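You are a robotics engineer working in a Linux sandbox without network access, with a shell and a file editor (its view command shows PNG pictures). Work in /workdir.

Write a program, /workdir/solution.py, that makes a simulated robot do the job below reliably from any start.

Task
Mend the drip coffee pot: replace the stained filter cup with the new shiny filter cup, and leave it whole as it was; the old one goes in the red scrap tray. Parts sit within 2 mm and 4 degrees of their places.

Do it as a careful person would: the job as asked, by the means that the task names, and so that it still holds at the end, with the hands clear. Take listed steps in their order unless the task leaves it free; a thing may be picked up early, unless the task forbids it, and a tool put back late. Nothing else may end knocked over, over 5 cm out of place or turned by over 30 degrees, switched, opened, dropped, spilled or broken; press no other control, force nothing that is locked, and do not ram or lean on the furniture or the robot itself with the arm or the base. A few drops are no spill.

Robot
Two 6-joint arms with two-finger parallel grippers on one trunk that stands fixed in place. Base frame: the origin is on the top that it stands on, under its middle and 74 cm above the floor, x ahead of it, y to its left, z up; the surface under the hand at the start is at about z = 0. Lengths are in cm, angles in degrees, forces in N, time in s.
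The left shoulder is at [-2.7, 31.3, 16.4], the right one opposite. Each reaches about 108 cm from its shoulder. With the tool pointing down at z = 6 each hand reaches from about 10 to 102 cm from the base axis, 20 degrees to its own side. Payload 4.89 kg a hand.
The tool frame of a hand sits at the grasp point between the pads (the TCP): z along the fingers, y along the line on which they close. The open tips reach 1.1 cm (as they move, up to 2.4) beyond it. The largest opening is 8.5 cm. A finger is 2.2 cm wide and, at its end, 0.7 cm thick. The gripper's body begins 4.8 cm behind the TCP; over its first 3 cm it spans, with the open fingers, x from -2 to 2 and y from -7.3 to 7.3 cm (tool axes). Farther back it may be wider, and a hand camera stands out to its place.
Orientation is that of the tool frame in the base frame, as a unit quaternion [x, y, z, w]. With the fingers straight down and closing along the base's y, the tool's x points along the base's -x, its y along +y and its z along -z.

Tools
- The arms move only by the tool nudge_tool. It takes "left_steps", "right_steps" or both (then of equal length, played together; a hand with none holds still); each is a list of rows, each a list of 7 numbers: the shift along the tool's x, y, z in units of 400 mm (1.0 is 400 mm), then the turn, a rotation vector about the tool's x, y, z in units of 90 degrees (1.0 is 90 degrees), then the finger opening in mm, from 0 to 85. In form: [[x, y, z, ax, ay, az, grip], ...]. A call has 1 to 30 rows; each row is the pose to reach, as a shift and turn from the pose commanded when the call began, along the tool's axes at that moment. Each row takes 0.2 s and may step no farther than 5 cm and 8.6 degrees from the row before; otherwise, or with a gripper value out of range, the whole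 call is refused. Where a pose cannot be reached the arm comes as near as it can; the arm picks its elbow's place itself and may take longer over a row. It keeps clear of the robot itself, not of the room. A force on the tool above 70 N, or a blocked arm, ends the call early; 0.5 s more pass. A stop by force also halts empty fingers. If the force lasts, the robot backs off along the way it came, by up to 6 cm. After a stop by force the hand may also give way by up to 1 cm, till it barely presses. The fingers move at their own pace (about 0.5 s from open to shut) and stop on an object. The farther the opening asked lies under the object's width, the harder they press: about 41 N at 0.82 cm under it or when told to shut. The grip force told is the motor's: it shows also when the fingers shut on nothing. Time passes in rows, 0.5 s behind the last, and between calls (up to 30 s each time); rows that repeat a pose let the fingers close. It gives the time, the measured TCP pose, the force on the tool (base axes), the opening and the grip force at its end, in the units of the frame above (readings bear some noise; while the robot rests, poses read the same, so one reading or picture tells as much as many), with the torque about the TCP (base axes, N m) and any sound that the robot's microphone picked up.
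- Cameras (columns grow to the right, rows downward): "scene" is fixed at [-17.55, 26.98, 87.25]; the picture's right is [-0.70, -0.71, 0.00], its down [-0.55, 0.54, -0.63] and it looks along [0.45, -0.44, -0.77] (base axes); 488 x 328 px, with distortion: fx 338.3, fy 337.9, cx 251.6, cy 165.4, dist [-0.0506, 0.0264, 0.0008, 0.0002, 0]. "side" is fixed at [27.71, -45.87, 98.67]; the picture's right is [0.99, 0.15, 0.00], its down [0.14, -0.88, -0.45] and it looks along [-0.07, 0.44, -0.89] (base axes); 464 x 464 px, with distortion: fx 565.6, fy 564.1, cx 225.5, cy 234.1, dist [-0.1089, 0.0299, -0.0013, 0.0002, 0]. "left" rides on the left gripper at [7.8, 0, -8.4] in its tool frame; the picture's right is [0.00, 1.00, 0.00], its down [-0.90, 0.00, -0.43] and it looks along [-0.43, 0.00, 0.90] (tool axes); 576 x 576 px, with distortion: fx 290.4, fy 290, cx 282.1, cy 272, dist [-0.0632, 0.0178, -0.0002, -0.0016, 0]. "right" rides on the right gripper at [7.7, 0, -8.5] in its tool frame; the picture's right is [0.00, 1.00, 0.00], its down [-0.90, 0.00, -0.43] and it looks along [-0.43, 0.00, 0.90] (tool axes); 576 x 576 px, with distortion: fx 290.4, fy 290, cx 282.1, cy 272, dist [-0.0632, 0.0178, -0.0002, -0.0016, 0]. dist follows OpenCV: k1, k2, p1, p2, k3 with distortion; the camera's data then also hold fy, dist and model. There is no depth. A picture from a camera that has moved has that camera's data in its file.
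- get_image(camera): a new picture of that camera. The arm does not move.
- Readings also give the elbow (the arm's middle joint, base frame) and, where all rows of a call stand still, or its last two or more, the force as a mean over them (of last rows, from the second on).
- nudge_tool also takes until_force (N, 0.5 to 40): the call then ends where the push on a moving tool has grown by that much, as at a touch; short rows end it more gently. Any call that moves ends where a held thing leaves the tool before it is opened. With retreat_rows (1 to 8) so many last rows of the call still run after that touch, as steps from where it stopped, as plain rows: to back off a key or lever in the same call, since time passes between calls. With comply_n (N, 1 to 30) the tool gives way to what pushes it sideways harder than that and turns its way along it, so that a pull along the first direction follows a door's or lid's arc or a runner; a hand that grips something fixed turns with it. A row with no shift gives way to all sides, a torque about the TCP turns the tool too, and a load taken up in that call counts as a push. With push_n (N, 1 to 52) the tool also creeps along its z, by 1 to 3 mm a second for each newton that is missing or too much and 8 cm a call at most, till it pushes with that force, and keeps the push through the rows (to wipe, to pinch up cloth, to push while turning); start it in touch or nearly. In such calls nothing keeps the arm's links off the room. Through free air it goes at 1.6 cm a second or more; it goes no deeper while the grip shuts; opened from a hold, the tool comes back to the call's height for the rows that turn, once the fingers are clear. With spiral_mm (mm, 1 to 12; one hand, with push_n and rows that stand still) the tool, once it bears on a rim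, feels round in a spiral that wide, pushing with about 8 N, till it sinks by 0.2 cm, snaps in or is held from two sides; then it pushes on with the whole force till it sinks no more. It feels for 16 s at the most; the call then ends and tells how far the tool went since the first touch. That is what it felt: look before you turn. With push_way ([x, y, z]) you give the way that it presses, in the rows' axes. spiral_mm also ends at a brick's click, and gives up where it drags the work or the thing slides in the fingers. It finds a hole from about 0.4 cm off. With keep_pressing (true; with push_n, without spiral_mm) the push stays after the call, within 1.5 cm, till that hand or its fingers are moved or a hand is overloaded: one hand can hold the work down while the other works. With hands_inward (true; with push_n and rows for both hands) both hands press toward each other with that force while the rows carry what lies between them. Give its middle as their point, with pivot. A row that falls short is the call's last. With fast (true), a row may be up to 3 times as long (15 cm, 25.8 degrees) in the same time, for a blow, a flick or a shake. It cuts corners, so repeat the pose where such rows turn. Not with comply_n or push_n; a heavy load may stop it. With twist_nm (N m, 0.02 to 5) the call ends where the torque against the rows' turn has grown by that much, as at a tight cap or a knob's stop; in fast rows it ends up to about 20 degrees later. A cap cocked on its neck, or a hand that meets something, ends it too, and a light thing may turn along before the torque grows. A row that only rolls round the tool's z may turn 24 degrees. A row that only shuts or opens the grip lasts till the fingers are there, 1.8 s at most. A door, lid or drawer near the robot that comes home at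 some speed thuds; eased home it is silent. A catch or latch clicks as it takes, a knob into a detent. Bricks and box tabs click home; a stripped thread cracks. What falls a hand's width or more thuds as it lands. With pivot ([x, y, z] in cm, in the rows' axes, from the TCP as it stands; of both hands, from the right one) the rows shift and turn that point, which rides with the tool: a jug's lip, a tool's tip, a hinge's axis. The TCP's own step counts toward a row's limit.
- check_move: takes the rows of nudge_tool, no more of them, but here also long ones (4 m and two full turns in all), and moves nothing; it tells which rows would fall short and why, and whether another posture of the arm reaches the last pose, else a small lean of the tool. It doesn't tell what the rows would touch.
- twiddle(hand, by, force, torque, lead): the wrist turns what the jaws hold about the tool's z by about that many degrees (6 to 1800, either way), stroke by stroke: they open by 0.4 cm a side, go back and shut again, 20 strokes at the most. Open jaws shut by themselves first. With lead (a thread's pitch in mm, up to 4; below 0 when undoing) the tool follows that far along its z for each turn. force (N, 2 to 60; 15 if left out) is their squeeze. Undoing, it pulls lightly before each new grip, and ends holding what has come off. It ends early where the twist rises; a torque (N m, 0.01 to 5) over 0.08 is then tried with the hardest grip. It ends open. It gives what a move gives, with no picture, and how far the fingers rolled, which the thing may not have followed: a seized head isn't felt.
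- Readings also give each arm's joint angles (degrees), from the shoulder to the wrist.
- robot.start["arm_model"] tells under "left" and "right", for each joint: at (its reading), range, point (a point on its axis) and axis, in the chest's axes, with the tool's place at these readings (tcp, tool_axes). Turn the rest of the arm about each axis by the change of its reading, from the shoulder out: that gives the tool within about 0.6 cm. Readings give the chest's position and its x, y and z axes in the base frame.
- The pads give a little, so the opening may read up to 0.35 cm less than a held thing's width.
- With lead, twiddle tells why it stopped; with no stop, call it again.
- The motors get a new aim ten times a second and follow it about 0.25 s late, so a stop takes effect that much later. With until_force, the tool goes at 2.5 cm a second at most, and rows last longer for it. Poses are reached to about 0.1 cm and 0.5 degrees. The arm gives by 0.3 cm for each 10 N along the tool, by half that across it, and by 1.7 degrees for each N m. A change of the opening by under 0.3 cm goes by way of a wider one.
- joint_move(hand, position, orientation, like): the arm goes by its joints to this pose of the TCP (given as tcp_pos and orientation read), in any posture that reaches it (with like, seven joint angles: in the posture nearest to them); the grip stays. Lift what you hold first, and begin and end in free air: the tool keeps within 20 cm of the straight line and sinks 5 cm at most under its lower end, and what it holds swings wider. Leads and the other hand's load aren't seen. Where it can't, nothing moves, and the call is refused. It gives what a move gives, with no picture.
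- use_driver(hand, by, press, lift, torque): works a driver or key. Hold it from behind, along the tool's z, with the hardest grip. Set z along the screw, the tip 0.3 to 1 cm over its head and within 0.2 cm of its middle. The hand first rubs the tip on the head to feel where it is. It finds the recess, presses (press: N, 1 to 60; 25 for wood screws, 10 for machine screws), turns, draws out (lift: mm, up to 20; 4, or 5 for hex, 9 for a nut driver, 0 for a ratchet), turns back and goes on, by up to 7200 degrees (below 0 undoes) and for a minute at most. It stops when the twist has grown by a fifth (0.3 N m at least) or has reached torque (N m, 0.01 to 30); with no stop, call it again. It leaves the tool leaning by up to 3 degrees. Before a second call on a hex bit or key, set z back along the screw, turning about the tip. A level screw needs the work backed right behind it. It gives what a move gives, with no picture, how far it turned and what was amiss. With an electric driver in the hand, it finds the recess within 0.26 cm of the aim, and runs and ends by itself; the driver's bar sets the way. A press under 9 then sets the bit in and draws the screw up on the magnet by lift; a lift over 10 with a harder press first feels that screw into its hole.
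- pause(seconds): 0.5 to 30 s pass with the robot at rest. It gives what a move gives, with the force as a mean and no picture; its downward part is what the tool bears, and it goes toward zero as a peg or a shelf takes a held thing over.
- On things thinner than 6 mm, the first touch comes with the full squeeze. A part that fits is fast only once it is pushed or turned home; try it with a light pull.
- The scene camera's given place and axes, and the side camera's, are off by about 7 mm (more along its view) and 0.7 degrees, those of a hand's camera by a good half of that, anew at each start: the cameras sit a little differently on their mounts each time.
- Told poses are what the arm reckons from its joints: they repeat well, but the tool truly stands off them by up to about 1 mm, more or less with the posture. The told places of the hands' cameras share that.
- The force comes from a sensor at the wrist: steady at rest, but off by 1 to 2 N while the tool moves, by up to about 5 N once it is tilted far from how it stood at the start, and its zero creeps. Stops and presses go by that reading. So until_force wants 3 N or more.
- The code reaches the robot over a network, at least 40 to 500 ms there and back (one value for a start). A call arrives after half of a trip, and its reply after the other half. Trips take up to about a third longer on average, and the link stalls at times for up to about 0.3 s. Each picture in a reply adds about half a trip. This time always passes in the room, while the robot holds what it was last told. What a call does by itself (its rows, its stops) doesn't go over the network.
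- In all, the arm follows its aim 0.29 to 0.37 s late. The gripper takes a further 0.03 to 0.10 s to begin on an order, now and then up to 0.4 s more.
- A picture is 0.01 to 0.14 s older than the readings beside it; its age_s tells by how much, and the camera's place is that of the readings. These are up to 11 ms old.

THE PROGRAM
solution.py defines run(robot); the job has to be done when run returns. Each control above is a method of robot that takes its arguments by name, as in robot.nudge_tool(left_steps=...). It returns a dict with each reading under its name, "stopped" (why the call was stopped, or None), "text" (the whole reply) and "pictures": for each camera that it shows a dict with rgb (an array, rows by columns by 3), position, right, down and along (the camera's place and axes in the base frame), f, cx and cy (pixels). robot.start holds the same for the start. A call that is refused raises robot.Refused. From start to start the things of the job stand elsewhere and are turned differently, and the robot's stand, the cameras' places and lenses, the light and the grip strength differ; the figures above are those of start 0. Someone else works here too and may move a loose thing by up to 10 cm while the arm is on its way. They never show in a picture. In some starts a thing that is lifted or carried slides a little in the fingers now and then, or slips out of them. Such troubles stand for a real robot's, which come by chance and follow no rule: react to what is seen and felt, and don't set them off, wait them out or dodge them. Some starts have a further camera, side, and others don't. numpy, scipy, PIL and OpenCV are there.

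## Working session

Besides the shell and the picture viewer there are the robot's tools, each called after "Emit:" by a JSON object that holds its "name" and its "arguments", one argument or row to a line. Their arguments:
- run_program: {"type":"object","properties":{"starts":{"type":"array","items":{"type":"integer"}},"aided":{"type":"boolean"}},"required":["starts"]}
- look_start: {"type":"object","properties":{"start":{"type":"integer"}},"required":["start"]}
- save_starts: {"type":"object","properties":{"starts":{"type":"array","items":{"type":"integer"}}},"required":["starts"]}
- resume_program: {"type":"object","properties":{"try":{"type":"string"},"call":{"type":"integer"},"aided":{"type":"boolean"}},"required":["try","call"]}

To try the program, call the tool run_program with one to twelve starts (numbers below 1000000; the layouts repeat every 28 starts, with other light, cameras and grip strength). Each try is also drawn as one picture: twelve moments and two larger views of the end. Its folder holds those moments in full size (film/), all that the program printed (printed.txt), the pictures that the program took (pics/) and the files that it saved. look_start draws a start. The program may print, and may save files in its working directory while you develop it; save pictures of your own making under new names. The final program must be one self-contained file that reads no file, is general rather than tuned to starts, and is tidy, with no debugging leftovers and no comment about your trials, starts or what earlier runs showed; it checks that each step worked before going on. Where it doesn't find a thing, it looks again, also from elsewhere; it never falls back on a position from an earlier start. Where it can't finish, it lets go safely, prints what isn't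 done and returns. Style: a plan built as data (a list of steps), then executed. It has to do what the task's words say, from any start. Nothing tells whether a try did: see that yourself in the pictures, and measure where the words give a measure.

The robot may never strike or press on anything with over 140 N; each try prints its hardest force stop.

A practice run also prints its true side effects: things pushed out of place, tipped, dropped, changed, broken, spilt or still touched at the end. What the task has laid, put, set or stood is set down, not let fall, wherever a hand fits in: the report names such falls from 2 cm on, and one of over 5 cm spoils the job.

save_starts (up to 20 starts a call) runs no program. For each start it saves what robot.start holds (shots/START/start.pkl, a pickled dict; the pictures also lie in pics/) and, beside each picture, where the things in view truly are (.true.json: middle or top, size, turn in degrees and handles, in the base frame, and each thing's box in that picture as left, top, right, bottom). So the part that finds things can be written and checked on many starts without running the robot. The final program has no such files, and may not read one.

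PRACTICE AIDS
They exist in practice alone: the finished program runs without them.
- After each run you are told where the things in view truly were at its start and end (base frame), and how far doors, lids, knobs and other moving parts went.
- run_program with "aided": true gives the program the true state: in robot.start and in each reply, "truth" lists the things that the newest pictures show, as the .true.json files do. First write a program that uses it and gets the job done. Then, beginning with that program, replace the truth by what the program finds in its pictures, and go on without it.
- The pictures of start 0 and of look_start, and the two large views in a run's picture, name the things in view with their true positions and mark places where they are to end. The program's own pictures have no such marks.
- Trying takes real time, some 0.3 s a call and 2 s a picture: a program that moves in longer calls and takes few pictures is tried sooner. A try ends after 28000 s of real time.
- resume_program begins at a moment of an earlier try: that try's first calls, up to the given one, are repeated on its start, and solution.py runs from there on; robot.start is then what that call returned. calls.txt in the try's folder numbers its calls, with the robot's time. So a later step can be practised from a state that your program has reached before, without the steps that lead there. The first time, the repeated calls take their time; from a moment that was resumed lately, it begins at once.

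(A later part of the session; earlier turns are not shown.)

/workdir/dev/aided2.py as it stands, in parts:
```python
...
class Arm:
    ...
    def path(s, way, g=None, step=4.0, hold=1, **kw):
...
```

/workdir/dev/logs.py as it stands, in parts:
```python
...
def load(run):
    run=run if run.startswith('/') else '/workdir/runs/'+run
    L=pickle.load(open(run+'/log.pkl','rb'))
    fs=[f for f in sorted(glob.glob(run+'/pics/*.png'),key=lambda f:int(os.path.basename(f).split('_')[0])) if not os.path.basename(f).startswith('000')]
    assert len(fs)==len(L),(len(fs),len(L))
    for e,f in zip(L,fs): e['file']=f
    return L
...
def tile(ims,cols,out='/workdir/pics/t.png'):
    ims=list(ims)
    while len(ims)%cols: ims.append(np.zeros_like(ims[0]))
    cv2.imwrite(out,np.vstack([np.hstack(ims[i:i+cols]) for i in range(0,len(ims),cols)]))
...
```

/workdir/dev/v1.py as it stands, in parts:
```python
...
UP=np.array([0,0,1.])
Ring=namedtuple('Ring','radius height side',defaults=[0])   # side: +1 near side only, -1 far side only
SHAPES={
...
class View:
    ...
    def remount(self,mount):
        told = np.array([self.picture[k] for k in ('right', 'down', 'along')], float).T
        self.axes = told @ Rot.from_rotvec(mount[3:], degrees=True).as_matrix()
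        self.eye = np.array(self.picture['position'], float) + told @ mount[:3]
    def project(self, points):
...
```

```bash
cd /workdir; cat dev/aided2.py; cat dev/logs.py; cat dev/cal.py
```

```text
import math, pickle
import numpy as np, cv2
from scipy.spatial.transform import Rotation as Rot
Z=np.array([0,0,1.])
DOWN = Rot.from_quat([0, 1, 0, 0])
def down(yaw): return Rot.from_euler('z', yaw, degrees=True) * DOWN
LOG=[]; TRUE={}
class Arm:
    def __init__(s, robot, side):
        s.robot, s.side, s.r, s.grip, s.held = robot, side, robot.start, 85, None
        s.note(s.r)
    def note(s,r):
        for t in r.get('truth',[]): TRUE[t['name']]=t
    def pos(s): return np.array(s.r[s.side + '_tcp_pos'], float)
    def rot(s): return Rot.from_quat(s.r[s.side + '_orientation'])
    def force(s): return np.array(s.r[s.side + '_contact_force'], float)
    def opening(s): return s.r[s.side + '_opening']
    def path(s, way, g=None, step=4.0, hold=1, **kw):
        g = s.grip = s.grip if g is None else g
        p0,R0=s.pos(),s.rot(); poses=[]
        for p,R in way:
            p=np.array(p,float); w = (R0.inv() * R).as_rotvec(degrees=True)
            n = max(1, math.ceil(np.linalg.norm(p - p0) / step), math.ceil(np.linalg.norm(w) / 8))
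            poses += [(p0 + (p - p0) * k / n, R0 * Rot.from_rotvec(w * k / n, degrees=True)) for k in range(1, n + 1)]
            p0,R0=p,R
        poses += [poses[-1]] * hold
        while poses:
            p0,R0=s.pos(),s.rot()
            rows=[[*map(float,R0.inv().apply(p-p0)/40),*map(float,(R0.inv()*R).as_rotvec(degrees=True)/90),float(g)] for p,R in poses[:30]]
            poses=poses[30:]
            s.r = s.robot.nudge_tool(**{s.side + '_steps': rows}, **kw); s.note(s.r)
            if s.r['stopped']: print('STOPPED', s.r['stopped'][:150]); break
        p,R=way[-1]
        h=''
        if s.held:
            t=TRUE[s.held]; h='HELD %s %s tilt %s yaw %s'%(s.held,np.round(np.array(t['centre'])-s.pos(),2),t['tilt'],t['yaw'])
        snd=[l for l in s.r['text'].split('\n') if 'sound' in l or 'heard' in l]
        print(len(LOG),'move', s.side, 't=%.1f' % s.r['time'], np.round(p, 1), 'err', np.round(s.pos() - p, 2), '%.1f'%np.degrees((s.rot() * R.inv()).magnitude()), 'F', s.force(), 'op', s.opening(), s.r[s.side + '_grasp_force'], 'j1',s.r[s.side + '_joint angles'][0],h,snd or '')
        return s.r['stopped']
    def move(s,p,yaw,**kw): return s.path([(p,down(yaw))],**kw)
    def shot(s, tag):
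        r = s.robot.get_image(camera=s.side); s.note(r)
        c={k:v for k,v in r['pictures'][s.side].items() if k!='rgb'}
        LOG.append(dict(tag=tag,cam=c,truth=r.get('truth'),p=s.pos(),q=s.rot().as_quat(),opening=s.opening(),side=s.side,held=s.held))
        pickle.dump(LOG,open('log.pkl','wb'))
def xy(n): return np.array(TRUE[n]['centre'][:2]+[0.])
PARTS={'lid':('drip pot lid',5.5,28,12.2),'dish':('water spreader dish',3.8,26,11.6),'disc':('coffee press disc',5.9,24,6.4),'old':('stained filter cup',5.5,85,6.0),'new':('shiny filter cup',5.5,85,6.0)}
def off(yaw): return -down(yaw).apply([7.8,0,0])

def run(robot):
    L, R = Arm(robot, 'left'), Arm(robot, 'right')
    tr=TRUE.get('red scrap tray',{}).get('centre') or TRUE['scrap']['top']; tray=np.array([tr[0],tr[1],0.])
    A=L if tray[1]>0 else R; sg=1 if A is L else -1
    p=A.pos(); A.path([([p[0],p[1],max(p[2],38)],down(0)),(tray+[7,-sg*15,38],down(0))]); A.shot('survey')
    pot=xy('drip pot lid')
    if A is L:
        R.r=L.r; p=R.pos(); a0=math.atan2(p[1]+42,p[0]-6)
        way=[([p[0],p[1],42],down(0))]
        for a in np.linspace(a0,math.radians(-120),8): way.append(([6+48*math.cos(a),-42+48*math.sin(a),42],down(math.degrees(a-a0))))
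        R.path(way); L.r=R.r
    else:
        L.r=R.r; p=L.pos(); d=p[:2]-[6,42]; d/=np.linalg.norm(d); L.path([([p[0],p[1],45],down(0)),([*([6,42]+63*d),45],down(0))]); R.r=L.r
    A.move(pot+[3,0,33],0); A.shot('over')
    pot=xy('drip pot lid')
    A.move(pot+22*Z,0); A.move(pot+22*Z,90); A.shot('cal')
    A.path([(pot+22*Z,down(0)),(pot+22*Z,down(-90))]); A.shot('cal')
    A.move(pot+22*Z,0); A.shot('cal')
    a=math.radians(TRUE['coffee board']['yaw']); u=np.array([math.cos(a),math.sin(a),0]); v=np.cross(Z,u); b=xy('coffee board')
    spots={'lid':b-12.5*u+4*v,'dish':b-12.5*u-4*v,'disc':b+12.5*u-4.8*v}
    last={}
    def watch(tag):
        for n,t in TRUE.items():
            if 'tilt' in t and n!=A.held:
                c=np.array(t['centre'])
                if n in last and np.linalg.norm(c-last[n])>0.6: print('SHIFT',tag,n,last[n],c,t['tilt'],t['yaw'])
                last[n]=c
            else: last.pop(n,None)
    def shot(tag): A.shot(tag); watch(tag)
    def pick(k,foot,yaw=0):
        n,tcp,g,_=PARTS[k]; z=foot+tcp
        p=xy(n) if n in TRUE else xy('drip pot')
        hi=max(z+4.5,20.5 if foot>2 else 18)
        c=A.pos(); top=max(c[2],hi,20)
        A.path([(np.r_[c[:2],top],A.rot()),(p+off(yaw)+top*Z,down(yaw)),(p+off(yaw)+hi*Z,down(yaw))],g=85); shot('nadir_'+k)
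        for i in range(3):
            p=xy(n); h=max(z+4,17 if foot>2 else 0)
            A.path([(p+hi*Z,down(yaw)),(p+h*Z,down(yaw))],g=g); shot('hover_'+k)
            if np.linalg.norm(xy(n)-p)<0.25: break
            print('MOVED',n,p,xy(n)); A.move(p+hi*Z,yaw)
        p=xy(n); z=TRUE[n]['foot_top_z'][0]+tcp
        if k=='lid':
            A.move(p+(z-0.2)*Z,yaw,step=0.5,until_force=5); A.move(p+(z+1)*Z,yaw,g=0,step=0.1); A.held=n; shot('grip_'+k)
        else:
            A.move(p+z*Z,yaw,step=0.5,until_force=5)
            A.move(p+z*Z,yaw,g=0,hold=2); A.held=n; shot('grip_'+k)
        A.move(p+(z+2)*Z,yaw,step=0.5,hold=0)
        if k=='lid' and foot>2: A.move(p+(z+4.5)*Z,yaw,step=1); shot('peek_lid')
        A.move(p+(16+tcp)*Z,yaw,step=2.5); shot('lift_'+k)
        return A.opening()>0.6
    def put(k,p,foot,clear,track=None,yaw=0):
        n,tcp,g,_=PARTS[k]; z=foot+tcp; hi=A.pos()[2]
        A.move(p+off(yaw)+hi*Z,yaw,step=3); shot('carry_'+k)
        if A.opening()<0.6: return False
        if track: p=xy(track)
        d=xy(n)-A.pos(); d[2]=0
        A.path([(p-d+hi*Z,down(yaw)),(p-d+(z+clear)*Z,down(yaw))],step=2.5); shot('above_'+k)
        if A.opening()<0.6: return False
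        if track: p=xy(track)
        for t in range(6):
            d=xy(n)-A.pos(); d[2]=0; z=A.pos()[2]-(TRUE[n]['foot_top_z'][0]-foot)
            A.move(p-d+(z+clear)*Z,yaw,hold=0)
            A.move(p-d+(z-0.6)*Z,yaw,step=0.25,until_force=4)
            print('SEAT',k,round(A.pos()[2]-z,2),A.r[A.side+'_torque'])
            if A.pos()[2]-z<0.3 or foot<2: break
            clear=A.pos()[2]-z+0.5; A.move(A.pos()+0.5*Z,yaw)
            if track: p=xy(track)
            p=p+0.06*np.array([math.cos(t*2.4),math.sin(t*2.4),0])
        shot('down_'+k)
        q=A.pos(); A.move(q,yaw,g=g,hold=2); A.held=None
        A.move(np.r_[q[:2],max(z+5,17 if foot>2 else 0)],yaw,step=1.5)
        return True
    def fail():
        print('LOST'); A.held=None; c=A.pos()
        A.move(np.r_[c[:2],24],0,g=85); A.shot('lost'); A.move(pot+[3,0,30],0); A.shot('lost'); A.move(pot+[3,0,30],-90); A.shot('lost')
        for t in TRUE.values():
            if 'tilt' in t: print(t['name'],t['centre'],t['tilt'])
    for k in ('lid','dish','disc'):
        if not(pick(k,PARTS[k][3]) and put(k,spots[k],0.8,1.5)): return fail()
    if not(pick('old',6.0) and put('old',xy('red scrap tray'),0.4,3.5,'red scrap tray')): return fail()
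    for k,clear,track in (('new',2.6,'drip pot'),('disc',7.3,'shiny filter cup'),('dish',2.2,'shiny filter cup'),('lid',3.0,'water spreader dish')):
        if not(pick(k,0.8,-90 if k=='new' else 0) and put(k,xy(track),PARTS[k][3],clear,track)): return fail()
    pot=xy('drip pot lid')
    A.move(pot+22*Z,0,g=85); A.shot('end')
    A.move(pot+off(0)+22*Z,0); A.shot('end')
import pickle,glob,cv2,numpy as np,os
def load(run):
    run=run if run.startswith('/') else '/workdir/runs/'+run
    L=pickle.load(open(run+'/log.pkl','rb'))
    fs=[f for f in sorted(glob.glob(run+'/pics/*.png'),key=lambda f:int(os.path.basename(f).split('_')[0])) if not os.path.basename(f).startswith('000')]
    assert len(fs)==len(L),(len(fs),len(L))
    for e,f in zip(L,fs): e['file']=f
    return L
def pic(e):
    c=dict(e['cam']); c['rgb']=cv2.imread(e['file'])[:,:,::-1].copy(); return c
def tile(ims,cols,out='/workdir/pics/t.png'):
    ims=list(ims)
    while len(ims)%cols: ims.append(np.zeros_like(ims[0]))
    cv2.imwrite(out,np.vstack([np.hstack(ims[i:i+cols]) for i in range(0,len(ims),cols)]))
def crop(e,box=(138,60,438,400),s=1.0,label=None):
    im=cv2.imread(e['file'])[box[1]:box[3],box[0]:box[2]]
    im=cv2.resize(im,None,fx=s,fy=s,interpolation=cv2.INTER_CUBIC if s>1 else cv2.INTER_AREA)
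    cv2.putText(im,label or e['tag'],(3,14),0,0.5,(0,255,255),1); return im
import sys,pickle,json,time; sys.path.insert(0,'dev')
from v1 import *; from logs import *
np.set_printoptions(precision=2,suppress=True,linewidth=200)
N={'lid':'drip pot lid','dish':'water spreader dish','disc':'coffee press disc','old':'stained filter cup','new':'shiny filter cup','pot':'drip pot'}
SH=lambda k:'cup' if k in('old','new') else k
GR={'lid':5.3,'dish':3.8,'disc':5.9,'old':5.5,'new':5.5}
D=pickle.load(open('/tmp/D.pkl','rb')); M=pickle.load(open('/tmp/M.pkl','rb'))
H={}; ims=[]
for s,O,m in zip((1,2,3,4,6,7,8,9,10,11),D,M):
    g=[(O[0+j][2],[(o[0],o[4]) for o in O[:9] if o[1]==k]) for j,k in enumerate(('lid','new'))]
    x=calibrate(g); E=[]
    for o in O[8:]:
        o[0].remount(x[:6]); r=least_squares(lambda d:soft(misfit(o[0],o[4],o[2]+np.r_[d,0],LEVEL)),[0,0]).x; E.append(r)
    E=np.array(E); print(s,'dmount',x[:6]-m,'err mean',E.mean(0),'sd',E.std(0),'max',np.abs(E).max(0))
    for e in load(f'013_start{s}'):
        tag=e['tag']; k=tag.split('_')[-1]
        if not tag.startswith(('carry','above')): continue
        t={t['name']:t for t in e['truth']}.get(N[k])
        if t is None: continue
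        v=View(pic(e),x[:6]); R=Rot.from_quat(e['q']); f=np.r_[t['centre'][:2],t['foot_top_z'][0]]; sh=SHAPES[SH(k)]
        mask=clear_of_fingers(v,e['p'],R,e['opening'])
        g0=e['p']+R.apply([0,0,GR[k]])
        feet=g0+np.arange(-1.5,0.4,0.08)[:,None]*UP; sc=match(v,sh,feet,LEVEL,mask)
        y,q,ed=fit([v],sh,feet[sc.argmax()],give=(1,1,1,.01,.01),mask=mask)
        H.setdefault(k,[]).append(np.r_[y[:3]-f,sc.max(),q])
        if s in(2,6) and tag[0]=='c':
            im=v.rgb[:,:,::-1].copy(); im=((im/255.)**0.6*255).astype(np.uint8); im=cv2.resize(im[220:440,178:398],None,fx=1.8,fy=1.8,interpolation=cv2.INTER_CUBIC)
            for (a,b),w in zip(ed[0][1],ed[0][3]): cv2.circle(im,(round((a-178+.5)*1.8),round((b-220+.5)*1.8)),1,(0,255,0) if w>.5 else (0,0,255),-1)
            ims.append(im)
for k,h in H.items(): h=np.array(h); print(k,len(h),'mean',h.mean(0),'sd',h.std(0),'max',np.abs(h[:,:3]).max(0),'min',h[:,3:].min(0))
tile(ims[3:8]+ims[11:16],5)
```

```bash
cd /workdir; python -c "
import sys; sys.path.insert(0,'dev')
from logs import *
L=load('013_start7'); print([e['tag'] for e in L])
L2=load('013_start3'); print([e['tag'] for e in L2])
f=lambda e:cv2.imread(e['file'])
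tile([f(L[0]),f(L[1]),f(L[-2]),f(L2[0]),f(L2[1]),f(L2[-1])],3)
"; cat shots/0/pics/*scene*.true.json | head -80; ls dev
```

```text
['survey', 'over', 'cal', 'cal', 'cal', 'nadir_lid', 'hover_lid', 'grip_lid', 'peek_lid', 'lift_lid', 'carry_lid', 'above_lid', 'down_lid', 'nadir_dish', 'hover_dish', 'grip_dish', 'lift_dish', 'carry_dish', 'above_dish', 'down_dish', 'nadir_disc', 'hover_disc', 'grip_disc', 'lift_disc', 'carry_disc', 'above_disc', 'down_disc', 'nadir_old', 'hover_old', 'grip_old', 'lift_old', 'carry_old', 'above_old', 'down_old', 'nadir_new', 'hover_new', 'grip_new', 'lift_new', 'carry_new', 'above_new', 'down_new', 'nadir_disc', 'hover_disc', 'grip_disc', 'lift_disc', 'lost', 'lost', 'lost']
['survey', 'over', 'cal', 'cal', 'cal', 'nadir_lid', 'hover_lid', 'grip_lid', 'peek_lid', 'lift_lid', 'carry_lid', 'above_lid', 'down_lid', 'nadir_dish', 'hover_dish', 'grip_dish', 'lift_dish', 'carry_dish', 'above_dish', 'down_dish', 'nadir_disc', 'hover_disc', 'grip_disc', 'lift_disc', 'carry_disc', 'above_disc', 'down_disc', 'nadir_old', 'hover_old', 'grip_old', 'lift_old', 'carry_old', 'above_old', 'down_old', 'nadir_new', 'hover_new', 'grip_new', 'lift_new', 'carry_new', 'above_new', 'down_new', 'nadir_disc', 'hover_disc', 'grip_disc', 'lift_disc', 'carry_disc', 'above_disc', 'down_disc', 'nadir_dish', 'hover_dish', 'grip_dish', 'lift_dish', 'carry_dish', 'above_dish', 'down_dish', 'nadir_lid', 'hover_lid', 'grip_lid', 'lift_lid', 'carry_lid', 'above_lid', 'down_lid', 'end', 'end']
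{"time_s": 0.0, "things": [{"name": "drip pot", "centre": [21.8, -11.5, 4.2], "size": [15.4, 8.6, 6.8], "yaw": -92.0, "tilt": 0, "foot_top_z": [0.8, 7.6], "box": [232, 187, 271, 221]}, {"name": "shiny filter cup", "centre": [24.4, -23.8, 4.2], "size": [7.6, 7.6, 6.8], "yaw": 178.0, "tilt": 0, "foot_top_z": [0.8, 7.6], "box": [263, 160, 287, 188]}, {"name": "drip pot lid", "centre": [21.8, -11.4, 14.5], "size": [7.0, 7.0, 4.5], "yaw": -92.0, "tilt": 0, "foot_top_z": [12.2, 16.7], "box": [240, 174, 264, 197]}, {"name": "stained filter cup", "centre": [21.8, -11.4, 9.4], "size": [7.6, 7.6, 6.8], "yaw": -92.0, "tilt": 0, "foot_top_z": [6.0, 12.8], "box": [239, 191, 265, 207]}, {"name": "scrap", "top": [25.9, 14.2, 0.4], "size": [12.4, 11.4], "yaw": -91.0}, {"name": "drip coffee pot leaflet", "centre": [44.9, -12.4, 13.3], "size": [42.0, 19.3, 26.5], "yaw": -93.0, "tilt": 0, "foot_top_z": [0.0, 26.5], "box": [120, 69, 272, 220]}, {"name": "kitchen scale", "centre": [78.0, -40.0, 16.9], "size": [17.0, 22.0, 1.8], "yaw": 0.0, "tilt": 0, "foot_top_z": [16.0, 17.8], "box": [176, 34, 237, 71]}, {"name": "dial", "centre": [75.0, -14.0, 20.8], "moves": "turns", "axis": [0.0, 0.0, -1.0], "pivot": [75.0, -14.0, 19.9], "now": 0.0, "shut_open": [0.0, 355.0], "box": [138, 70, 148, 85]}, {"name": "coffee board", "centre": [21.8, -11.4, 0.4], "size": [33.0, 16.0, 0.8], "yaw": -92.0, "tilt": 0, "foot_top_z": [0.0, 0.8], "box": [193, 171, 309, 263]}, {"name": "red scrap tray", "centre": [25.9, 14.2, 1.4], "size": [13.0, 12.0, 2.8], "yaw": -91.0, "tilt": 0, "foot_top_z": [0.0, 2.8], "box": [175, 226, 206, 274]}, {"name": "kitchen timer", "centre": [75.0, -14.0, 17.7], "size": [6.2, 6.2, 3.4], "yaw": 0.0, "tilt": 0, "foot_top_z": [16.0, 19.5]}]}abase.py
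aided.py
aided2.py
base.py
cal.py
e1.py
e2.py
e3.py
e4.py
e5.py
e6.py
e7.py
e8.py
fk.py
geo.py
logs.py
tile.py
v0.py
v1.py
```

View /workdir/pics/t.png

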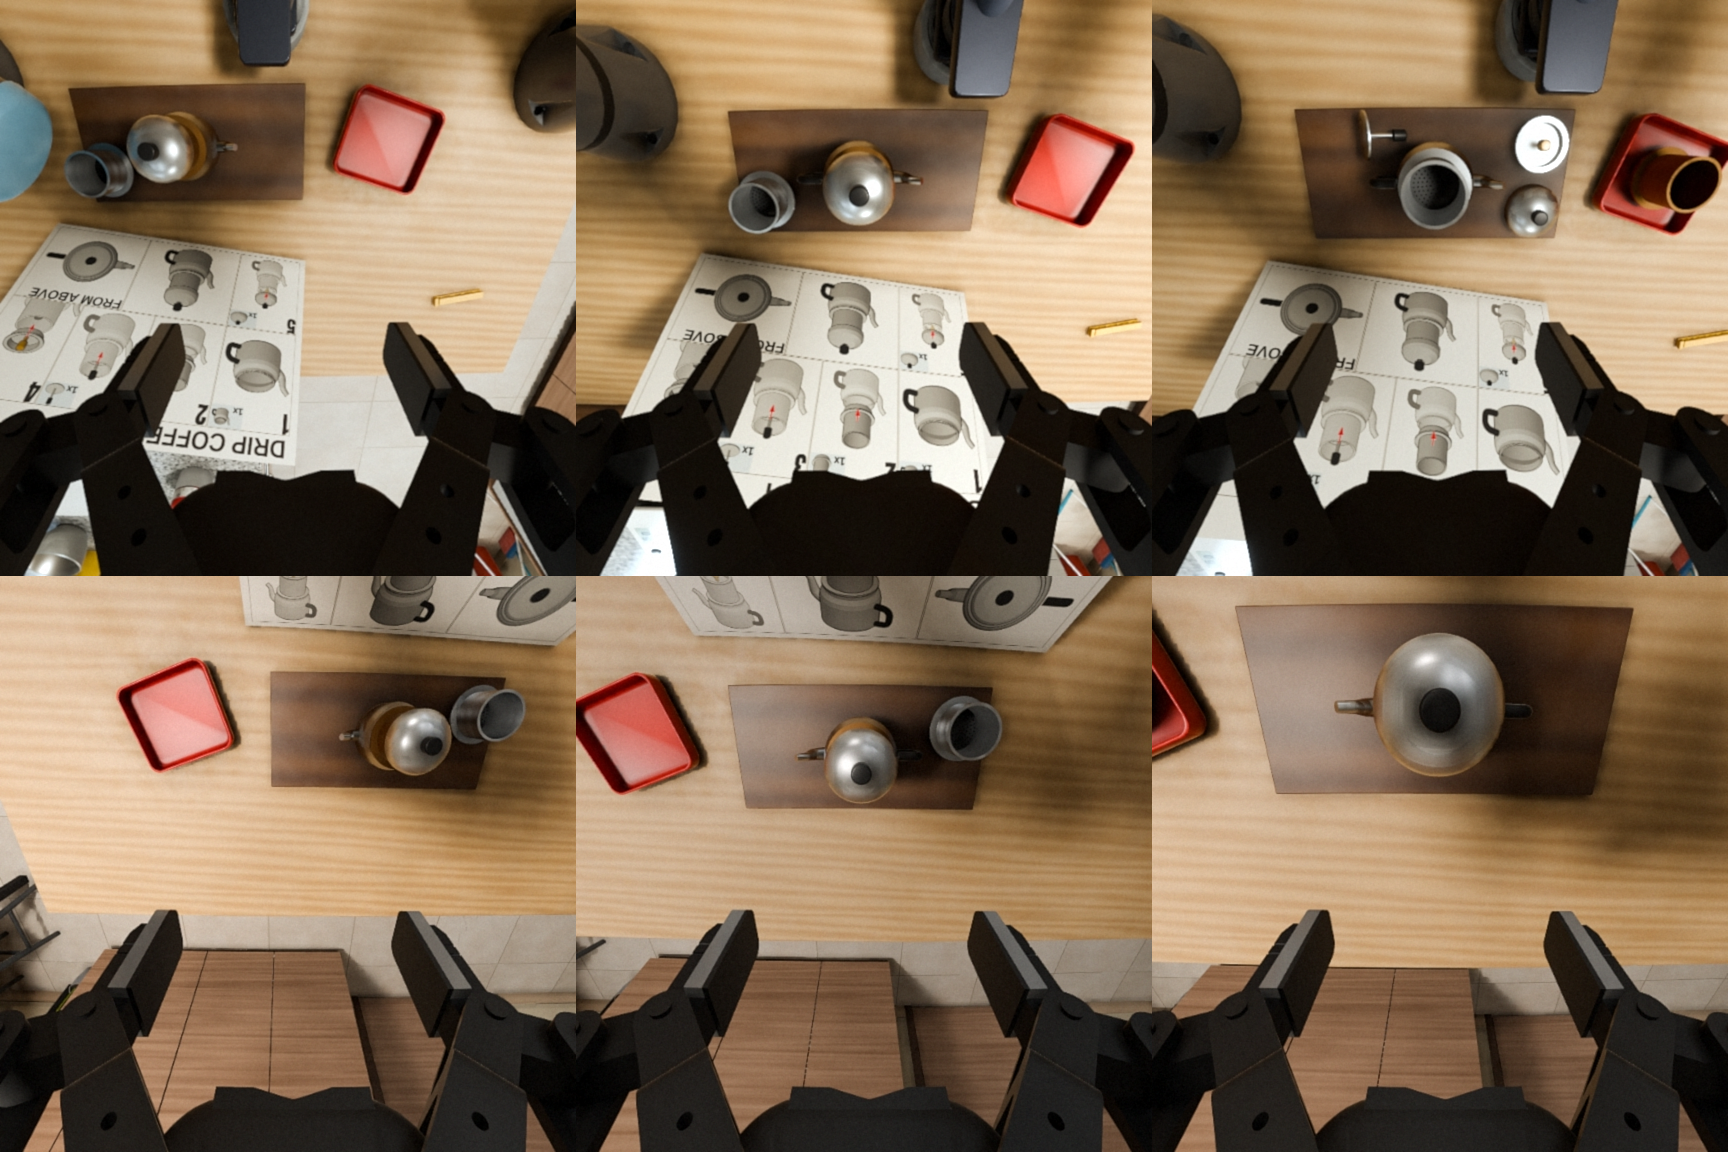

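```bash
mkdir -p /workdir/src; cd /workdir; cat > src/a_vision.py <<'EOF'
"""Mend a drip coffee pot: exchange its stained filter cup for the new one.

The pot carries, from the bottom up, a filter cup, a press disc, a spreader dish and a lid. All are
round, so each is found by matching the circular edges of its shape in the hand camera's pictures.
Lengths are in cm and angles in degrees; a part's "foot" is the middle of its underside.
"""
import math
from collections import namedtuple

import cv2
import numpy as np
from scipy.optimize import least_squares
from scipy.spatial.transform import Rotation

# ---------------------------------------------------------------------------------------------
# The things of the job
# ---------------------------------------------------------------------------------------------

UP = np.array([0.0, 0.0, 1.0])
UPRIGHT = Rotation.identity()

ALL_ROUND, NEAR_SIDE, FAR_SIDE = 0, 1, -1
Ring = namedtuple('Ring', 'radius height side', defaults=[ALL_ROUND])

Part = namedtuple('Part', [
    'rings',    # circular edges that show in a picture
    'radius',
    'height',
    'seat',     # height of its foot over the pot's foot when it is in place
    'play',     # how far it can sit from the pot's axis
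    'grip',     # height of the grasp point over its foot
    'width',    # finger opening when it is held
    'opening',  # finger opening on the way to and from it
])
CUP = Part([Ring(3.005, 6.8), Ring(2.685, 6.8), Ring(2.675, 0.43), Ring(3.81, 1.82)],
           radius=3.8, height=6.8, seat=5.2, play=0.08, grip=4.5, width=6.0, opening=8.5)
PARTS = {
    'pot': Part([Ring(3.52, 6.85), Ring(3.275, 6.65)],
                radius=4.3, height=6.8, seat=0.0, play=0.0, grip=None, width=None, opening=None),
    'stained cup': CUP,
    'new cup': CUP,
    'disc': Part([Ring(2.63, 0.29), Ring(0.69, 4.8, FAR_SIDE)],
                 radius=2.6, height=5.0, seat=5.6, play=0.15, grip=5.5, width=1.4, opening=2.3),
    'dish': Part([Ring(3.105, 1.4), Ring(2.42, 1.4), Ring(0.637, 2.54, FAR_SIDE)],
                 radius=3.1, height=2.6, seat=10.8, play=0.15, grip=3.3, width=1.28, opening=2.5),
    'lid': Part([Ring(3.5, 0.33, NEAR_SIDE), Ring(0.88, 4.36, FAR_SIDE)],
                radius=3.5, height=4.5, seat=11.4, play=0.25, grip=5.3, width=1.8, opening=2.8),
}
SPOUT_REACH = 7.7
BOARD_SIZE, BOARD_TOP = np.array([33.0, 16.0]), 0.8
TRAY_SIZE, TRAY_FLOOR, TRAY_RIM = np.array([12.5, 12.5]), 0.4, 2.8


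def heading(angle):
    return np.array([math.cos(math.radians(angle)), math.sin(math.radians(angle)), 0.0])


def at_height(point, z):
    return np.array([point[0], point[1], z], float)


def apart(a, b):
    """Horizontal distance."""
    return np.linalg.norm((np.asarray(a) - b)[..., :2], axis=-1)


def limited(shift, length):
    """The horizontal part of a shift, cut to at most this length."""
    shift = at_height(shift, 0)
    return shift * min(1.0, length / max(np.linalg.norm(shift), 1e-9))


class Rectangle(namedtuple('Rectangle', 'centre yaw size')):
    """The board or the tray; its centre lies on the face that things stand on."""

    def axes(self):
        return np.array([heading(self.yaw), heading(self.yaw + 90)])

    def point(self, along, across):
        return self.centre + np.array([along, across]) @ self.axes()

    def depth(self, points):
        """How far points lie inside the outline; negative outside."""
        return (self.size / 2 - np.abs((points - self.centre) @ self.axes().T)).min(-1)


# ---------------------------------------------------------------------------------------------
# Pictures
# ---------------------------------------------------------------------------------------------

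class View:
    """A picture, its camera's model and the pose of the hand that took it."""

    def __init__(self, picture, mount=np.zeros(6), hand=None):
        self.picture = picture
        self.rgb = np.ascontiguousarray(picture['rgb'])
        self.matrix = np.array([[picture['f'], 0, picture['cx']],
                                [0, picture.get('fy', picture['f']), picture['cy']], [0, 0, 1.0]])
        self.dist = np.array(picture.get('dist', [0] * 5), float)
        self.hand = hand    # (position, rotation, opening)
        self.covers = []    # (centre, radius) of level discs that hide what lies behind them
        self.remount(mount)
        self.tone = cv2.GaussianBlur(np.sqrt(self.rgb.astype(np.float32) + 8), (0, 0), 0.7)
        self.edges = edge_field(self.tone)

    def remount(self, mount):
        """Correct the camera's told place by a shift and a turn in its own axes."""
        told = np.array([self.picture[key] for key in ('right', 'down', 'along')], float).T
        self.axes = told @ Rotation.from_rotvec(mount[3:], degrees=True).as_matrix()
        self.eye = np.array(self.picture['position'], float) + told @ mount[:3]

    def project(self, points):
        local = (points - self.eye) @ self.axes
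        depth = np.maximum(local[..., 2], 1e-3)
        x, y = local[..., 0] / depth, local[..., 1] / depth
        r2 = np.minimum(x * x + y * y, 4.0)
        k1, k2, p1, p2, k3 = self.dist
        scale = 1 + r2 * (k1 + r2 * (k2 + r2 * k3))
        u = x * scale + 2 * p1 * x * y + p2 * (r2 + 2 * x * x)
        v = y * scale + p1 * (r2 + 2 * y * y) + 2 * p2 * x * y
        return np.stack([u, v], -1) * np.diag(self.matrix)[:2] + self.matrix[:2, 2]

    def in_frame(self, pixels, margin):
        size = np.array(self.rgb.shape[1::-1])
        return ((pixels > margin) & (pixels < size - 1 - margin)).all(-1)

    def unhidden(self, points):
        """Which points are hidden neither by the fingers nor by one of the covers."""
        clear = np.ones(points.shape[:-1], bool)
        if self.hand is not None:
            position, rotation, opening = self.hand
            local = (points - position) @ rotation.as_matrix()
            sight = (self.eye - position) @ rotation.as_matrix() - local
            for face in (1.25, -1.25):
                cross = local + sight * ((face - local[..., 0]) / sight[..., 0])[..., None]
                between = (np.abs(cross[..., 1]) < opening / 2 - 0.15) & (cross[..., 2] > -3.5)
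                clear &= (local[..., 0] > face) | (cross[..., 2] > 2.55) | between
        for centre, radius in self.covers:
            share = (centre[2] - points[..., 2]) / (self.eye[2] - points[..., 2])
            cross = points + (self.eye - points) * share[..., None]
            clear &= (share <= 0) | (apart(cross, centre) > radius + 0.2)
        return clear


def edge_field(tone):
    """Edge direction per pixel as (cos, sin) of the doubled angle, fading to 0 where there is none."""
    smooth = cv2.GaussianBlur(tone, (0, 0), 0.7)
    gx = cv2.Sobel(smooth, cv2.CV_32F, 1, 0, scale=1 / 8)
    gy = cv2.Sobel(smooth, cv2.CV_32F, 0, 1, scale=1 / 8)
    energy = (gx * gx + gy * gy).mean(2) + 0.12 ** 2
    return np.dstack([(gx * gx - gy * gy).mean(2), (2 * gx * gy).mean(2)]) / energy[..., None]


def sample(image, pixels):
    pixels = np.clip(pixels, -9, 9999).astype(np.float32)
    return cv2.remap(image, pixels[..., 0], pixels[..., 1], cv2.INTER_LINEAR)


def grid(centre, half, step):
    """A level square of points; x grows with the column and y with the row."""
    span = np.arange(-round(half / step), round(half / step) + 1) * step
    x, y = np.meshgrid(span, span)
    return centre + np.dstack([x, y, 0 * x])


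# ---------------------------------------------------------------------------------------------
# Finding the tray and the board
# ---------------------------------------------------------------------------------------------

def is_red(colours):
    r, g, b = np.moveaxis(colours.astype(float), -1, 0)
    return (r > 1.55 * g) & (r > 1.4 * b) & (r > 50) & (g - b < 0.25 * (r - g) + 5)


def find_tray(view, near, half):
    """The largest red patch of about the tray's size, and the share of the tray that it fills."""
    step = 0.3
    points = grid(at_height(near, TRAY_RIM / 2), half, step)
    red = is_red(sample(view.rgb, view.project(points))).astype(np.uint8)
    red = cv2.morphologyEx(red, cv2.MORPH_CLOSE, np.ones((3, 3), np.uint8))
    best, best_share = None, 0.0
    for contour in cv2.findContours(red, cv2.RETR_EXTERNAL, cv2.CHAIN_APPROX_SIMPLE)[0]:
        (column, row), sides, yaw = cv2.minAreaRect(contour)
        share = cv2.contourArea(cv2.convexHull(contour)) * step ** 2 / TRAY_SIZE.prod()
        if share > best_share and max(sides) * step < 1.5 * TRAY_SIZE.max():
            centre = points[0, 0] + step * np.array([column, row, 0])
            best, best_share = Rectangle(at_height(centre, TRAY_FLOOR), yaw, TRAY_SIZE), share
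    return best, best_share


def find_board(view, near, half):
    """The board's outline as it best fits the picture's edges, and the share of it that shows."""
    step = 0.3
    points = grid(at_height(near, BOARD_TOP), half + BOARD_SIZE[0] / 2, step)
    pixels = view.project(points)
    edges = edge_field(sample(view.tone, pixels)) * view.in_frame(pixels, 8)[..., None]
    edges = edges.astype(np.float32)
    offsets = grid(np.zeros(3), np.linalg.norm(BOARD_SIZE) / 2 + 1, step)
    best, best_score = None, -1.0
    for yaw in np.arange(0, 180, 1.5):
        board = Rectangle(np.zeros(3), yaw, BOARD_SIZE)
        inside = BOARD_SIZE / 2 - np.abs(offsets @ board.axes().T)
        line = np.exp(-0.5 * (inside.min(-1) / 0.3) ** 2)
        kernel = (line * np.sign(inside[..., 1] - inside[..., 0]) / line.sum()).astype(np.float32)
        along = edges @ heading(2 * yaw)[:2].astype(np.float32)
        scores = cv2.filter2D(along, -1, kernel, borderType=cv2.BORDER_CONSTANT)
        if scores.max() > best_score:
            centre = points.reshape(-1, 3)[scores.argmax()]
            best, best_score = Rectangle(centre, yaw, BOARD_SIZE), float(scores.max())
    return best, best_score


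# ---------------------------------------------------------------------------------------------
# Finding round parts
# ---------------------------------------------------------------------------------------------

Edges = namedtuple('Edges', 'points pixels normals weights')


def outline(view, rings, feet, turn, density):
    """Points on the rings in the part's frame; for each foot their pixels, normals and visibility."""
    counts = [int(density * (0.5 + ring.radius / 6)) for ring in rings]
    angles = np.concatenate([(np.arange(count) + 0.5) * 2 * np.pi / count for count in counts])
    radius, height, side = np.repeat(np.array(rings, float), counts, axis=0).T
    outward = np.stack([np.cos(angles), np.sin(angles), 0 * angles], -1)
    points = radius[:, None] * outward + height[:, None] * UP

    axes = turn.as_matrix()
    sight = ((view.eye - feet) @ axes)[..., None, :] - points
    facing = (sight * outward).sum(-1) / sight[..., 2]
    seen = np.select([side == NEAR_SIDE, side == FAR_SIDE], [facing > -0.3, facing < 0.02], True)
    for ring in rings:
        rise = ring.height - height
        across = apart(points + sight * (rise / sight[..., 2])[..., None], 0)
        passes = np.where(ring.radius >= radius, across < ring.radius - 0.2, across > ring.radius + 0.2)
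        seen &= (rise <= 0.01) | passes

    placed = feet[..., None, :] + points @ axes.T
    pixels = view.project(placed)
    tangents = view.project(placed + 0.01 * np.cross(UP, outward) @ axes.T) - pixels
    normals = np.stack([tangents[..., 1], -tangents[..., 0]], -1)
    normals /= np.linalg.norm(normals, axis=-1, keepdims=True) + 1e-9
    return points, pixels, normals, seen & view.unhidden(placed)


def match(view, rings, feet, turn=UPRIGHT):
    """For each foot, how well the picture's edges run along the part's outline (at most 1)."""
    scores = []
    for first in range(0, len(feet), 2000):
        _, pixels, normals, seen = outline(view, rings, feet[first:first + 2000], turn, 32)
        edges = sample(view.edges, pixels)
        nx, ny = normals[..., 0], normals[..., 1]
        agreement = edges[..., 0] * (nx * nx - ny * ny) + edges[..., 1] * 2 * nx * ny
        scores.append((agreement * seen).sum(-1) / np.maximum(seen.sum(-1), 12))
    return np.concatenate(scores)


def search(view, rings, near, half, allowed=None):
    """The best foot of an upright part within a square round a place, and its score."""
    step = 0.004 * max(view.eye[2] - near[2], 20)
    feet = grid(near, half, step).reshape(-1, 3)
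    if allowed is not None:
        feet = feet[allowed(feet)]
    if not len(feet):
        return near, 0.0
    scores = match(view, rings, feet)
    return feet[scores.argmax()], float(scores.max())


def trace(view, rings, foot, turn, reach):
    """The picture's edge points that lie within reach (pixels) of the part's outline."""
    points, pixels, normals, seen = outline(view, rings, foot, turn, 96)
    seen &= view.in_frame(pixels, reach + 3)
    points, pixels, normals = points[seen], pixels[seen], normals[seen]
    if not len(points):
        return Edges(points, pixels, normals, np.zeros(0))
    offsets = np.arange(-reach - 1, reach + 1.01, 0.25)
    lines = pixels[:, None] + offsets[:, None] * normals[:, None]
    tangents = np.stack([-normals[:, 1], normals[:, 0]], -1)[:, None]
    profile = np.mean([sample(view.tone, lines + k * tangents) for k in (-1, 0, 1)], axis=0) ** 2
    slope = np.sqrt(((profile[:, 4:] - profile[:, :-4]) ** 2).mean(-1))
    before, here, after = slope[:, :-2], slope[:, 1:-1], slope[:, 2:]
    contrast = here ** 2 / (4 * profile[:, 3:-3].mean(-1))
    strength = (here >= before) * (here > after) * contrast / (contrast + 0.2 ** 2)
    offsets = offsets[3:-3]
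    best = np.arange(len(points)), (strength * np.exp(-(offsets / reach) ** 2)).argmax(1)
    bend = np.minimum(before[best] - 2 * here[best] + after[best], -1e-6)
    shift = offsets[best[1]] + 0.25 * np.clip(0.5 * (before[best] - after[best]) / bend, -1, 1)
    return Edges(points, pixels + shift[:, None] * normals, normals, strength[best])


def misfit(view, edges, foot, turn=UPRIGHT):
    """Weighted distances (pixels) of traced edges from the outline of a part in this pose."""
    pixels = view.project(foot + edges.points @ turn.as_matrix().T)
    return np.sqrt(edges.weights) * ((pixels - edges.pixels) * edges.normals).sum(-1)


def softened(residuals):
    """Residuals scaled so that stray edges count little."""
    return np.sign(residuals) * 0.5 * np.sqrt(np.log1p((residuals / 0.5) ** 2))


def fit(views, rings, foot, turn=UPRIGHT, free_height=False, free_tilt=False):
    """Refine a part's foot and turn so that its outline lies on the edges in all the views."""
    give = np.array([9, 9, 1 if free_height else 0.01] + [20 if free_tilt else 0.01] * 2)

    def pose(change):
        return foot + change[:3], turn * Rotation.from_rotvec([*change[3:], 0], degrees=True)

    def residuals(change, traces):
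        distances = [misfit(view, edges, *pose(change)) for view, edges in zip(views, traces)]
        return np.r_[softened(np.concatenate(distances)), change / give]

    change = np.zeros(5)
    for reach in (3.5, 2.5, 2.0):
        traces = [trace(view, rings, *pose(change), reach) for view in views]
        change = least_squares(residuals, change, x_scale=[0.1, 0.1, 0.1, 1, 1], max_nfev=15,
                               args=(traces,)).x
    return pose(change)


def tilt_of(turn):
    return math.degrees(math.acos(np.clip(turn.apply(UP)[2], -1, 1)))


def solve_mount(sightings):
    """The hand camera's mount correction under which all sightings of each part agree.

    sightings: for each part (rings, [(view, foot as seen in that view), ...]).
    Gives the correction and each part's foot.
    """
    traces = [[(view, trace(view, rings, foot, UPRIGHT, 2.0)) for view, foot in seen]
              for rings, seen in sightings]
    guess = np.array([np.mean([foot for _, foot in seen], axis=0) for _, seen in sightings])

    def residuals(unknowns, weigh):
        mount, shifts = unknowns[:6], unknowns[6:].reshape(-1, 3)
        terms = [mount / 0.4, shifts[:, 2] / 0.03]
        for foot, part_traces in zip(guess + shifts, traces):
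            for view, edges in part_traces:
                view.remount(mount)
                terms.append(0.4 * weigh(misfit(view, edges, foot)))
        return np.concatenate(terms)

    unknowns = np.zeros(6 + guess.size)
    for weigh in (lambda distances: distances / 2, softened):
        unknowns = least_squares(residuals, unknowns, args=(weigh,)).x
    for part_traces in traces:
        for view, _ in part_traces:
            view.remount(unknowns[:6])
    return unknowns[:6], guess + unknowns[6:].reshape(-1, 3)

EOF
cat > dev/t1.py <<'EOF'
import sys,pickle,json,time,glob; sys.path[:0]=['dev','src']
from a_vision import *; from logs import *
np.set_printoptions(precision=2,suppress=True,linewidth=200)
for s in range(28):
    st=pickle.load(open(f'shots/{s}/start.pkl','rb'))
    T={t['name']:t for f in glob.glob(f'shots/{s}/pics/*.true.json') for t in json.load(open(f))['things']}
    c=T['scrap']['top'] if 'scrap' in T else T['red scrap tray']['centre']
    r=[(k,)+find_tray(View(p),np.array([35.,0,0]),65) for k,p in st['pictures'].items()]
    print(s,' '.join('%s %.2f(%.1f)'%(k,sh,apart(t.centre,np.array(c))) for k,t,sh in r if t), '| newyaw',(T['shiny filter cup']['yaw']-T['drip pot lid']['yaw'])%360 if 'shiny filter cup' in T and 'drip pot lid' in T else None)
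for s in (1,2,3,4,6,7,8,9,10,11):
    L=load(f'013_start{s}'); T={t['name']:t for e in L[:3] for t in e['truth']}
    for e in L[:2]:
        v=View(pic(e),hand=(e['p'],Rotation.from_quat(e['q']),e['opening'])); t0=time.time()
        tr,sh=find_tray(v,np.array(T['scrap']['top']),20); b,sc=find_board(v,np.array(T['scrap']['top']),32); t1=time.time()
        ok=lambda f:b.depth(f)>0
        l,ls=search(v,PARTS['lid'].rings,b.centre+11.4*UP,16,ok); c,cs=search(v,CUP.rings,b.centre,18,lambda f:ok(f)&(apart(f,l)>7))
        print(s,e['tag'],'tray %.2f %.1f board %.2f %.1f %.0f lid %.2f %.1f cup %.2f %.1f'%(sh,apart(tr.centre,T['scrap']['top']),sc,apart(b.centre,T['coffee board']['centre']),(b.yaw-T['coffee board']['yaw']+90)%180-90,ls,apart(l,T['drip pot lid']['centre']),cs,apart(c,T['shiny filter cup']['centre'])),'t %.1f %.1f'%(t1-t0,time.time()-t1))
EOF
python dev/t1.py
```

```text
0 scene 0.39(4.8) right 0.00(38.7) left 0.97(0.9) side 1.02(0.2) | newyaw 270.0
1 scene 1.05(1.1) right 0.00(47.3) left 0.07(87.8) side 1.19(0.6) | newyaw 270.0
2 scene 0.00(51.2) right 0.00(45.5) left 1.00(0.5) side 1.03(1.1) | newyaw 270.0
3 scene 1.06(0.6) right 1.06(0.3) side 1.01(0.6) | newyaw 270.0
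4 scene 1.11(2.1) left 0.61(85.7) side 1.02(0.4) | newyaw 270.0
5 scene 1.01(0.7) right 0.00(33.6) left 0.18(5.4) side 1.12(1.0) | newyaw 270.0
6 scene 0.47(3.7) right 0.01(40.0) left 0.38(3.5) side 0.98(0.9) | newyaw 270.0
7 scene 1.00(0.3) right 0.00(81.1) left 0.38(89.4) side 1.22(0.8) | newyaw 270.0
8 scene 1.15(1.1) right 1.05(0.5) side 1.08(1.1) | newyaw 270.0
9 scene 1.11(0.9) right 0.00(38.1) left 0.58(3.7) side 1.03(1.3) | newyaw 270.0
10 scene 1.01(0.6) left 0.46(3.5) side 1.15(0.5) | newyaw 270.0
11 scene 1.07(2.2) right 0.00(34.1) left 0.00(42.6) side 1.09(1.3) | newyaw 270.0
12 scene 1.06(1.2) right 0.00(42.3) left 0.99(0.6) side 1.23(1.7) | newyaw 270.0
13 scene 1.21(2.4) right 1.03(1.0) side 1.01(1.1) | newyaw 270.0
14 scene 1.32(2.6) right 0.01(34.8) left 1.00(0.3) side 1.37(2.0) | newyaw 270.0
15 scene 0.12(82.1) right 0.44(78.3) left 0.76(1.7) side 1.01(1.2) | newyaw 270.0
16 scene 1.13(1.1) right 0.49(3.3) side 0.57(2.3) | newyaw 270.0
17 scene 1.26(1.6) right 0.02(6.9) side 1.01(0.6) | newyaw 270.0
18 scene 1.01(1.1) right 1.05(0.8) side 1.28(1.2) | newyaw 270.0
19 scene 0.99(0.5) left 0.76(88.1) side 1.09(2.7) | newyaw 270.0
20 scene 0.94(1.2) right 0.00(38.1) left 0.00(28.1) side 1.01(1.4) | newyaw 270.0
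21 scene 1.09(2.2) right 0.09(71.2) left 0.86(0.7) side 1.14(3.6) | newyaw 270.0
22 scene 1.07(0.8) right 0.00(34.8) left 0.57(3.6) side 1.00(1.0) | newyaw 270.0
23 scene 1.03(1.9) left 0.00(28.9) side 1.03(1.2) | newyaw 270.0
24 scene 1.07(0.4) right 0.01(40.0) left 0.62(3.1) side 1.06(1.0) | newyaw 270.0
25 scene 0.99(1.4) left 0.53(2.9) side 0.99(0.5) | newyaw 270.0
26 scene 1.15(0.9) right 0.00(31.6) left 0.71(2.2) side 1.04(0.8) | newyaw 270.0
27 scene 1.03(0.9) right 0.00(36.2) left 0.20(5.2) side 1.13(1.4) | newyaw 270.0
1 survey tray 1.04 0.5 board 0.79 0.3 0 lid 0.93 0.3 cup 0.80 0.4 t 0.7 1.1
1 over tray 1.09 0.5 board 0.72 0.3 0 lid 0.85 0.3 cup 0.87 0.2 t 0.7 1.5
2 survey tray 1.00 0.6 board 0.75 0.7 0 lid 0.83 0.6 cup 0.83 0.7 t 0.7 1.0
2 over tray 1.01 0.8 board 0.71 0.6 0 lid 0.85 0.5 cup 0.86 0.6 t 0.7 1.4
3 survey tray 1.07 0.3 board 0.78 0.4 0 lid 0.95 0.7 cup 0.88 0.8 t 0.9 1.3
3 over tray 1.11 0.5 board 0.70 0.1 0 lid 0.73 0.3 cup 0.85 0.6 t 0.9 1.7
4 survey tray 1.05 0.4 board 0.75 0.7 -1 lid 0.90 0.8 cup 0.80 1.1 t 0.9 1.3
4 over tray 1.07 0.3 board 0.71 0.4 0 lid 0.82 0.4 cup 0.86 0.8 t 0.7 1.5
6 survey tray 1.04 0.9 board 0.76 0.5 0 lid 0.90 0.5 cup 0.85 0.6 t 0.7 1.1
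6 over tray 1.07 1.1 board 0.71 0.5 0 lid 0.84 0.3 cup 0.85 0.4 t 0.7 1.4
7 survey tray 1.02 0.2 board 0.78 0.5 0 lid 0.93 0.2 cup 0.84 0.3 t 0.8 1.1
7 over tray 1.08 0.2 board 0.72 0.2 0 lid 0.86 0.2 cup 0.90 0.3 t 0.7 1.9
8 survey tray 1.04 0.7 board 0.75 0.9 0 lid 0.96 0.7 cup 0.83 1.0 t 0.8 1.1
8 over tray 1.07 0.6 board 0.73 0.5 0 lid 0.75 0.3 cup 0.87 0.6 t 0.7 1.6
9 survey tray 1.01 0.7 board 0.74 0.8 0 lid 0.90 0.7 cup 0.82 0.5 t 0.8 1.0
9 over tray 1.04 0.7 board 0.71 0.6 0 lid 0.82 0.6 cup 0.84 0.4 t 0.8 1.4
10 survey tray 1.06 0.7 board 0.78 0.3 0 lid 0.90 0.1 cup 0.81 0.1 t 0.8 1.1
10 over tray 1.09 1.2 board 0.68 0.5 0 lid 0.84 0.3 cup 0.87 0.2 t 0.7 1.4
11 survey tray 1.05 0.2 board 0.78 0.3 0 lid 0.91 0.3 cup 0.84 0.4 t 1.0 1.1
11 over tray 1.11 0.3 board 0.72 0.3 0 lid 0.83 0.2 cup 0.86 0.3 t 0.7 1.3
```

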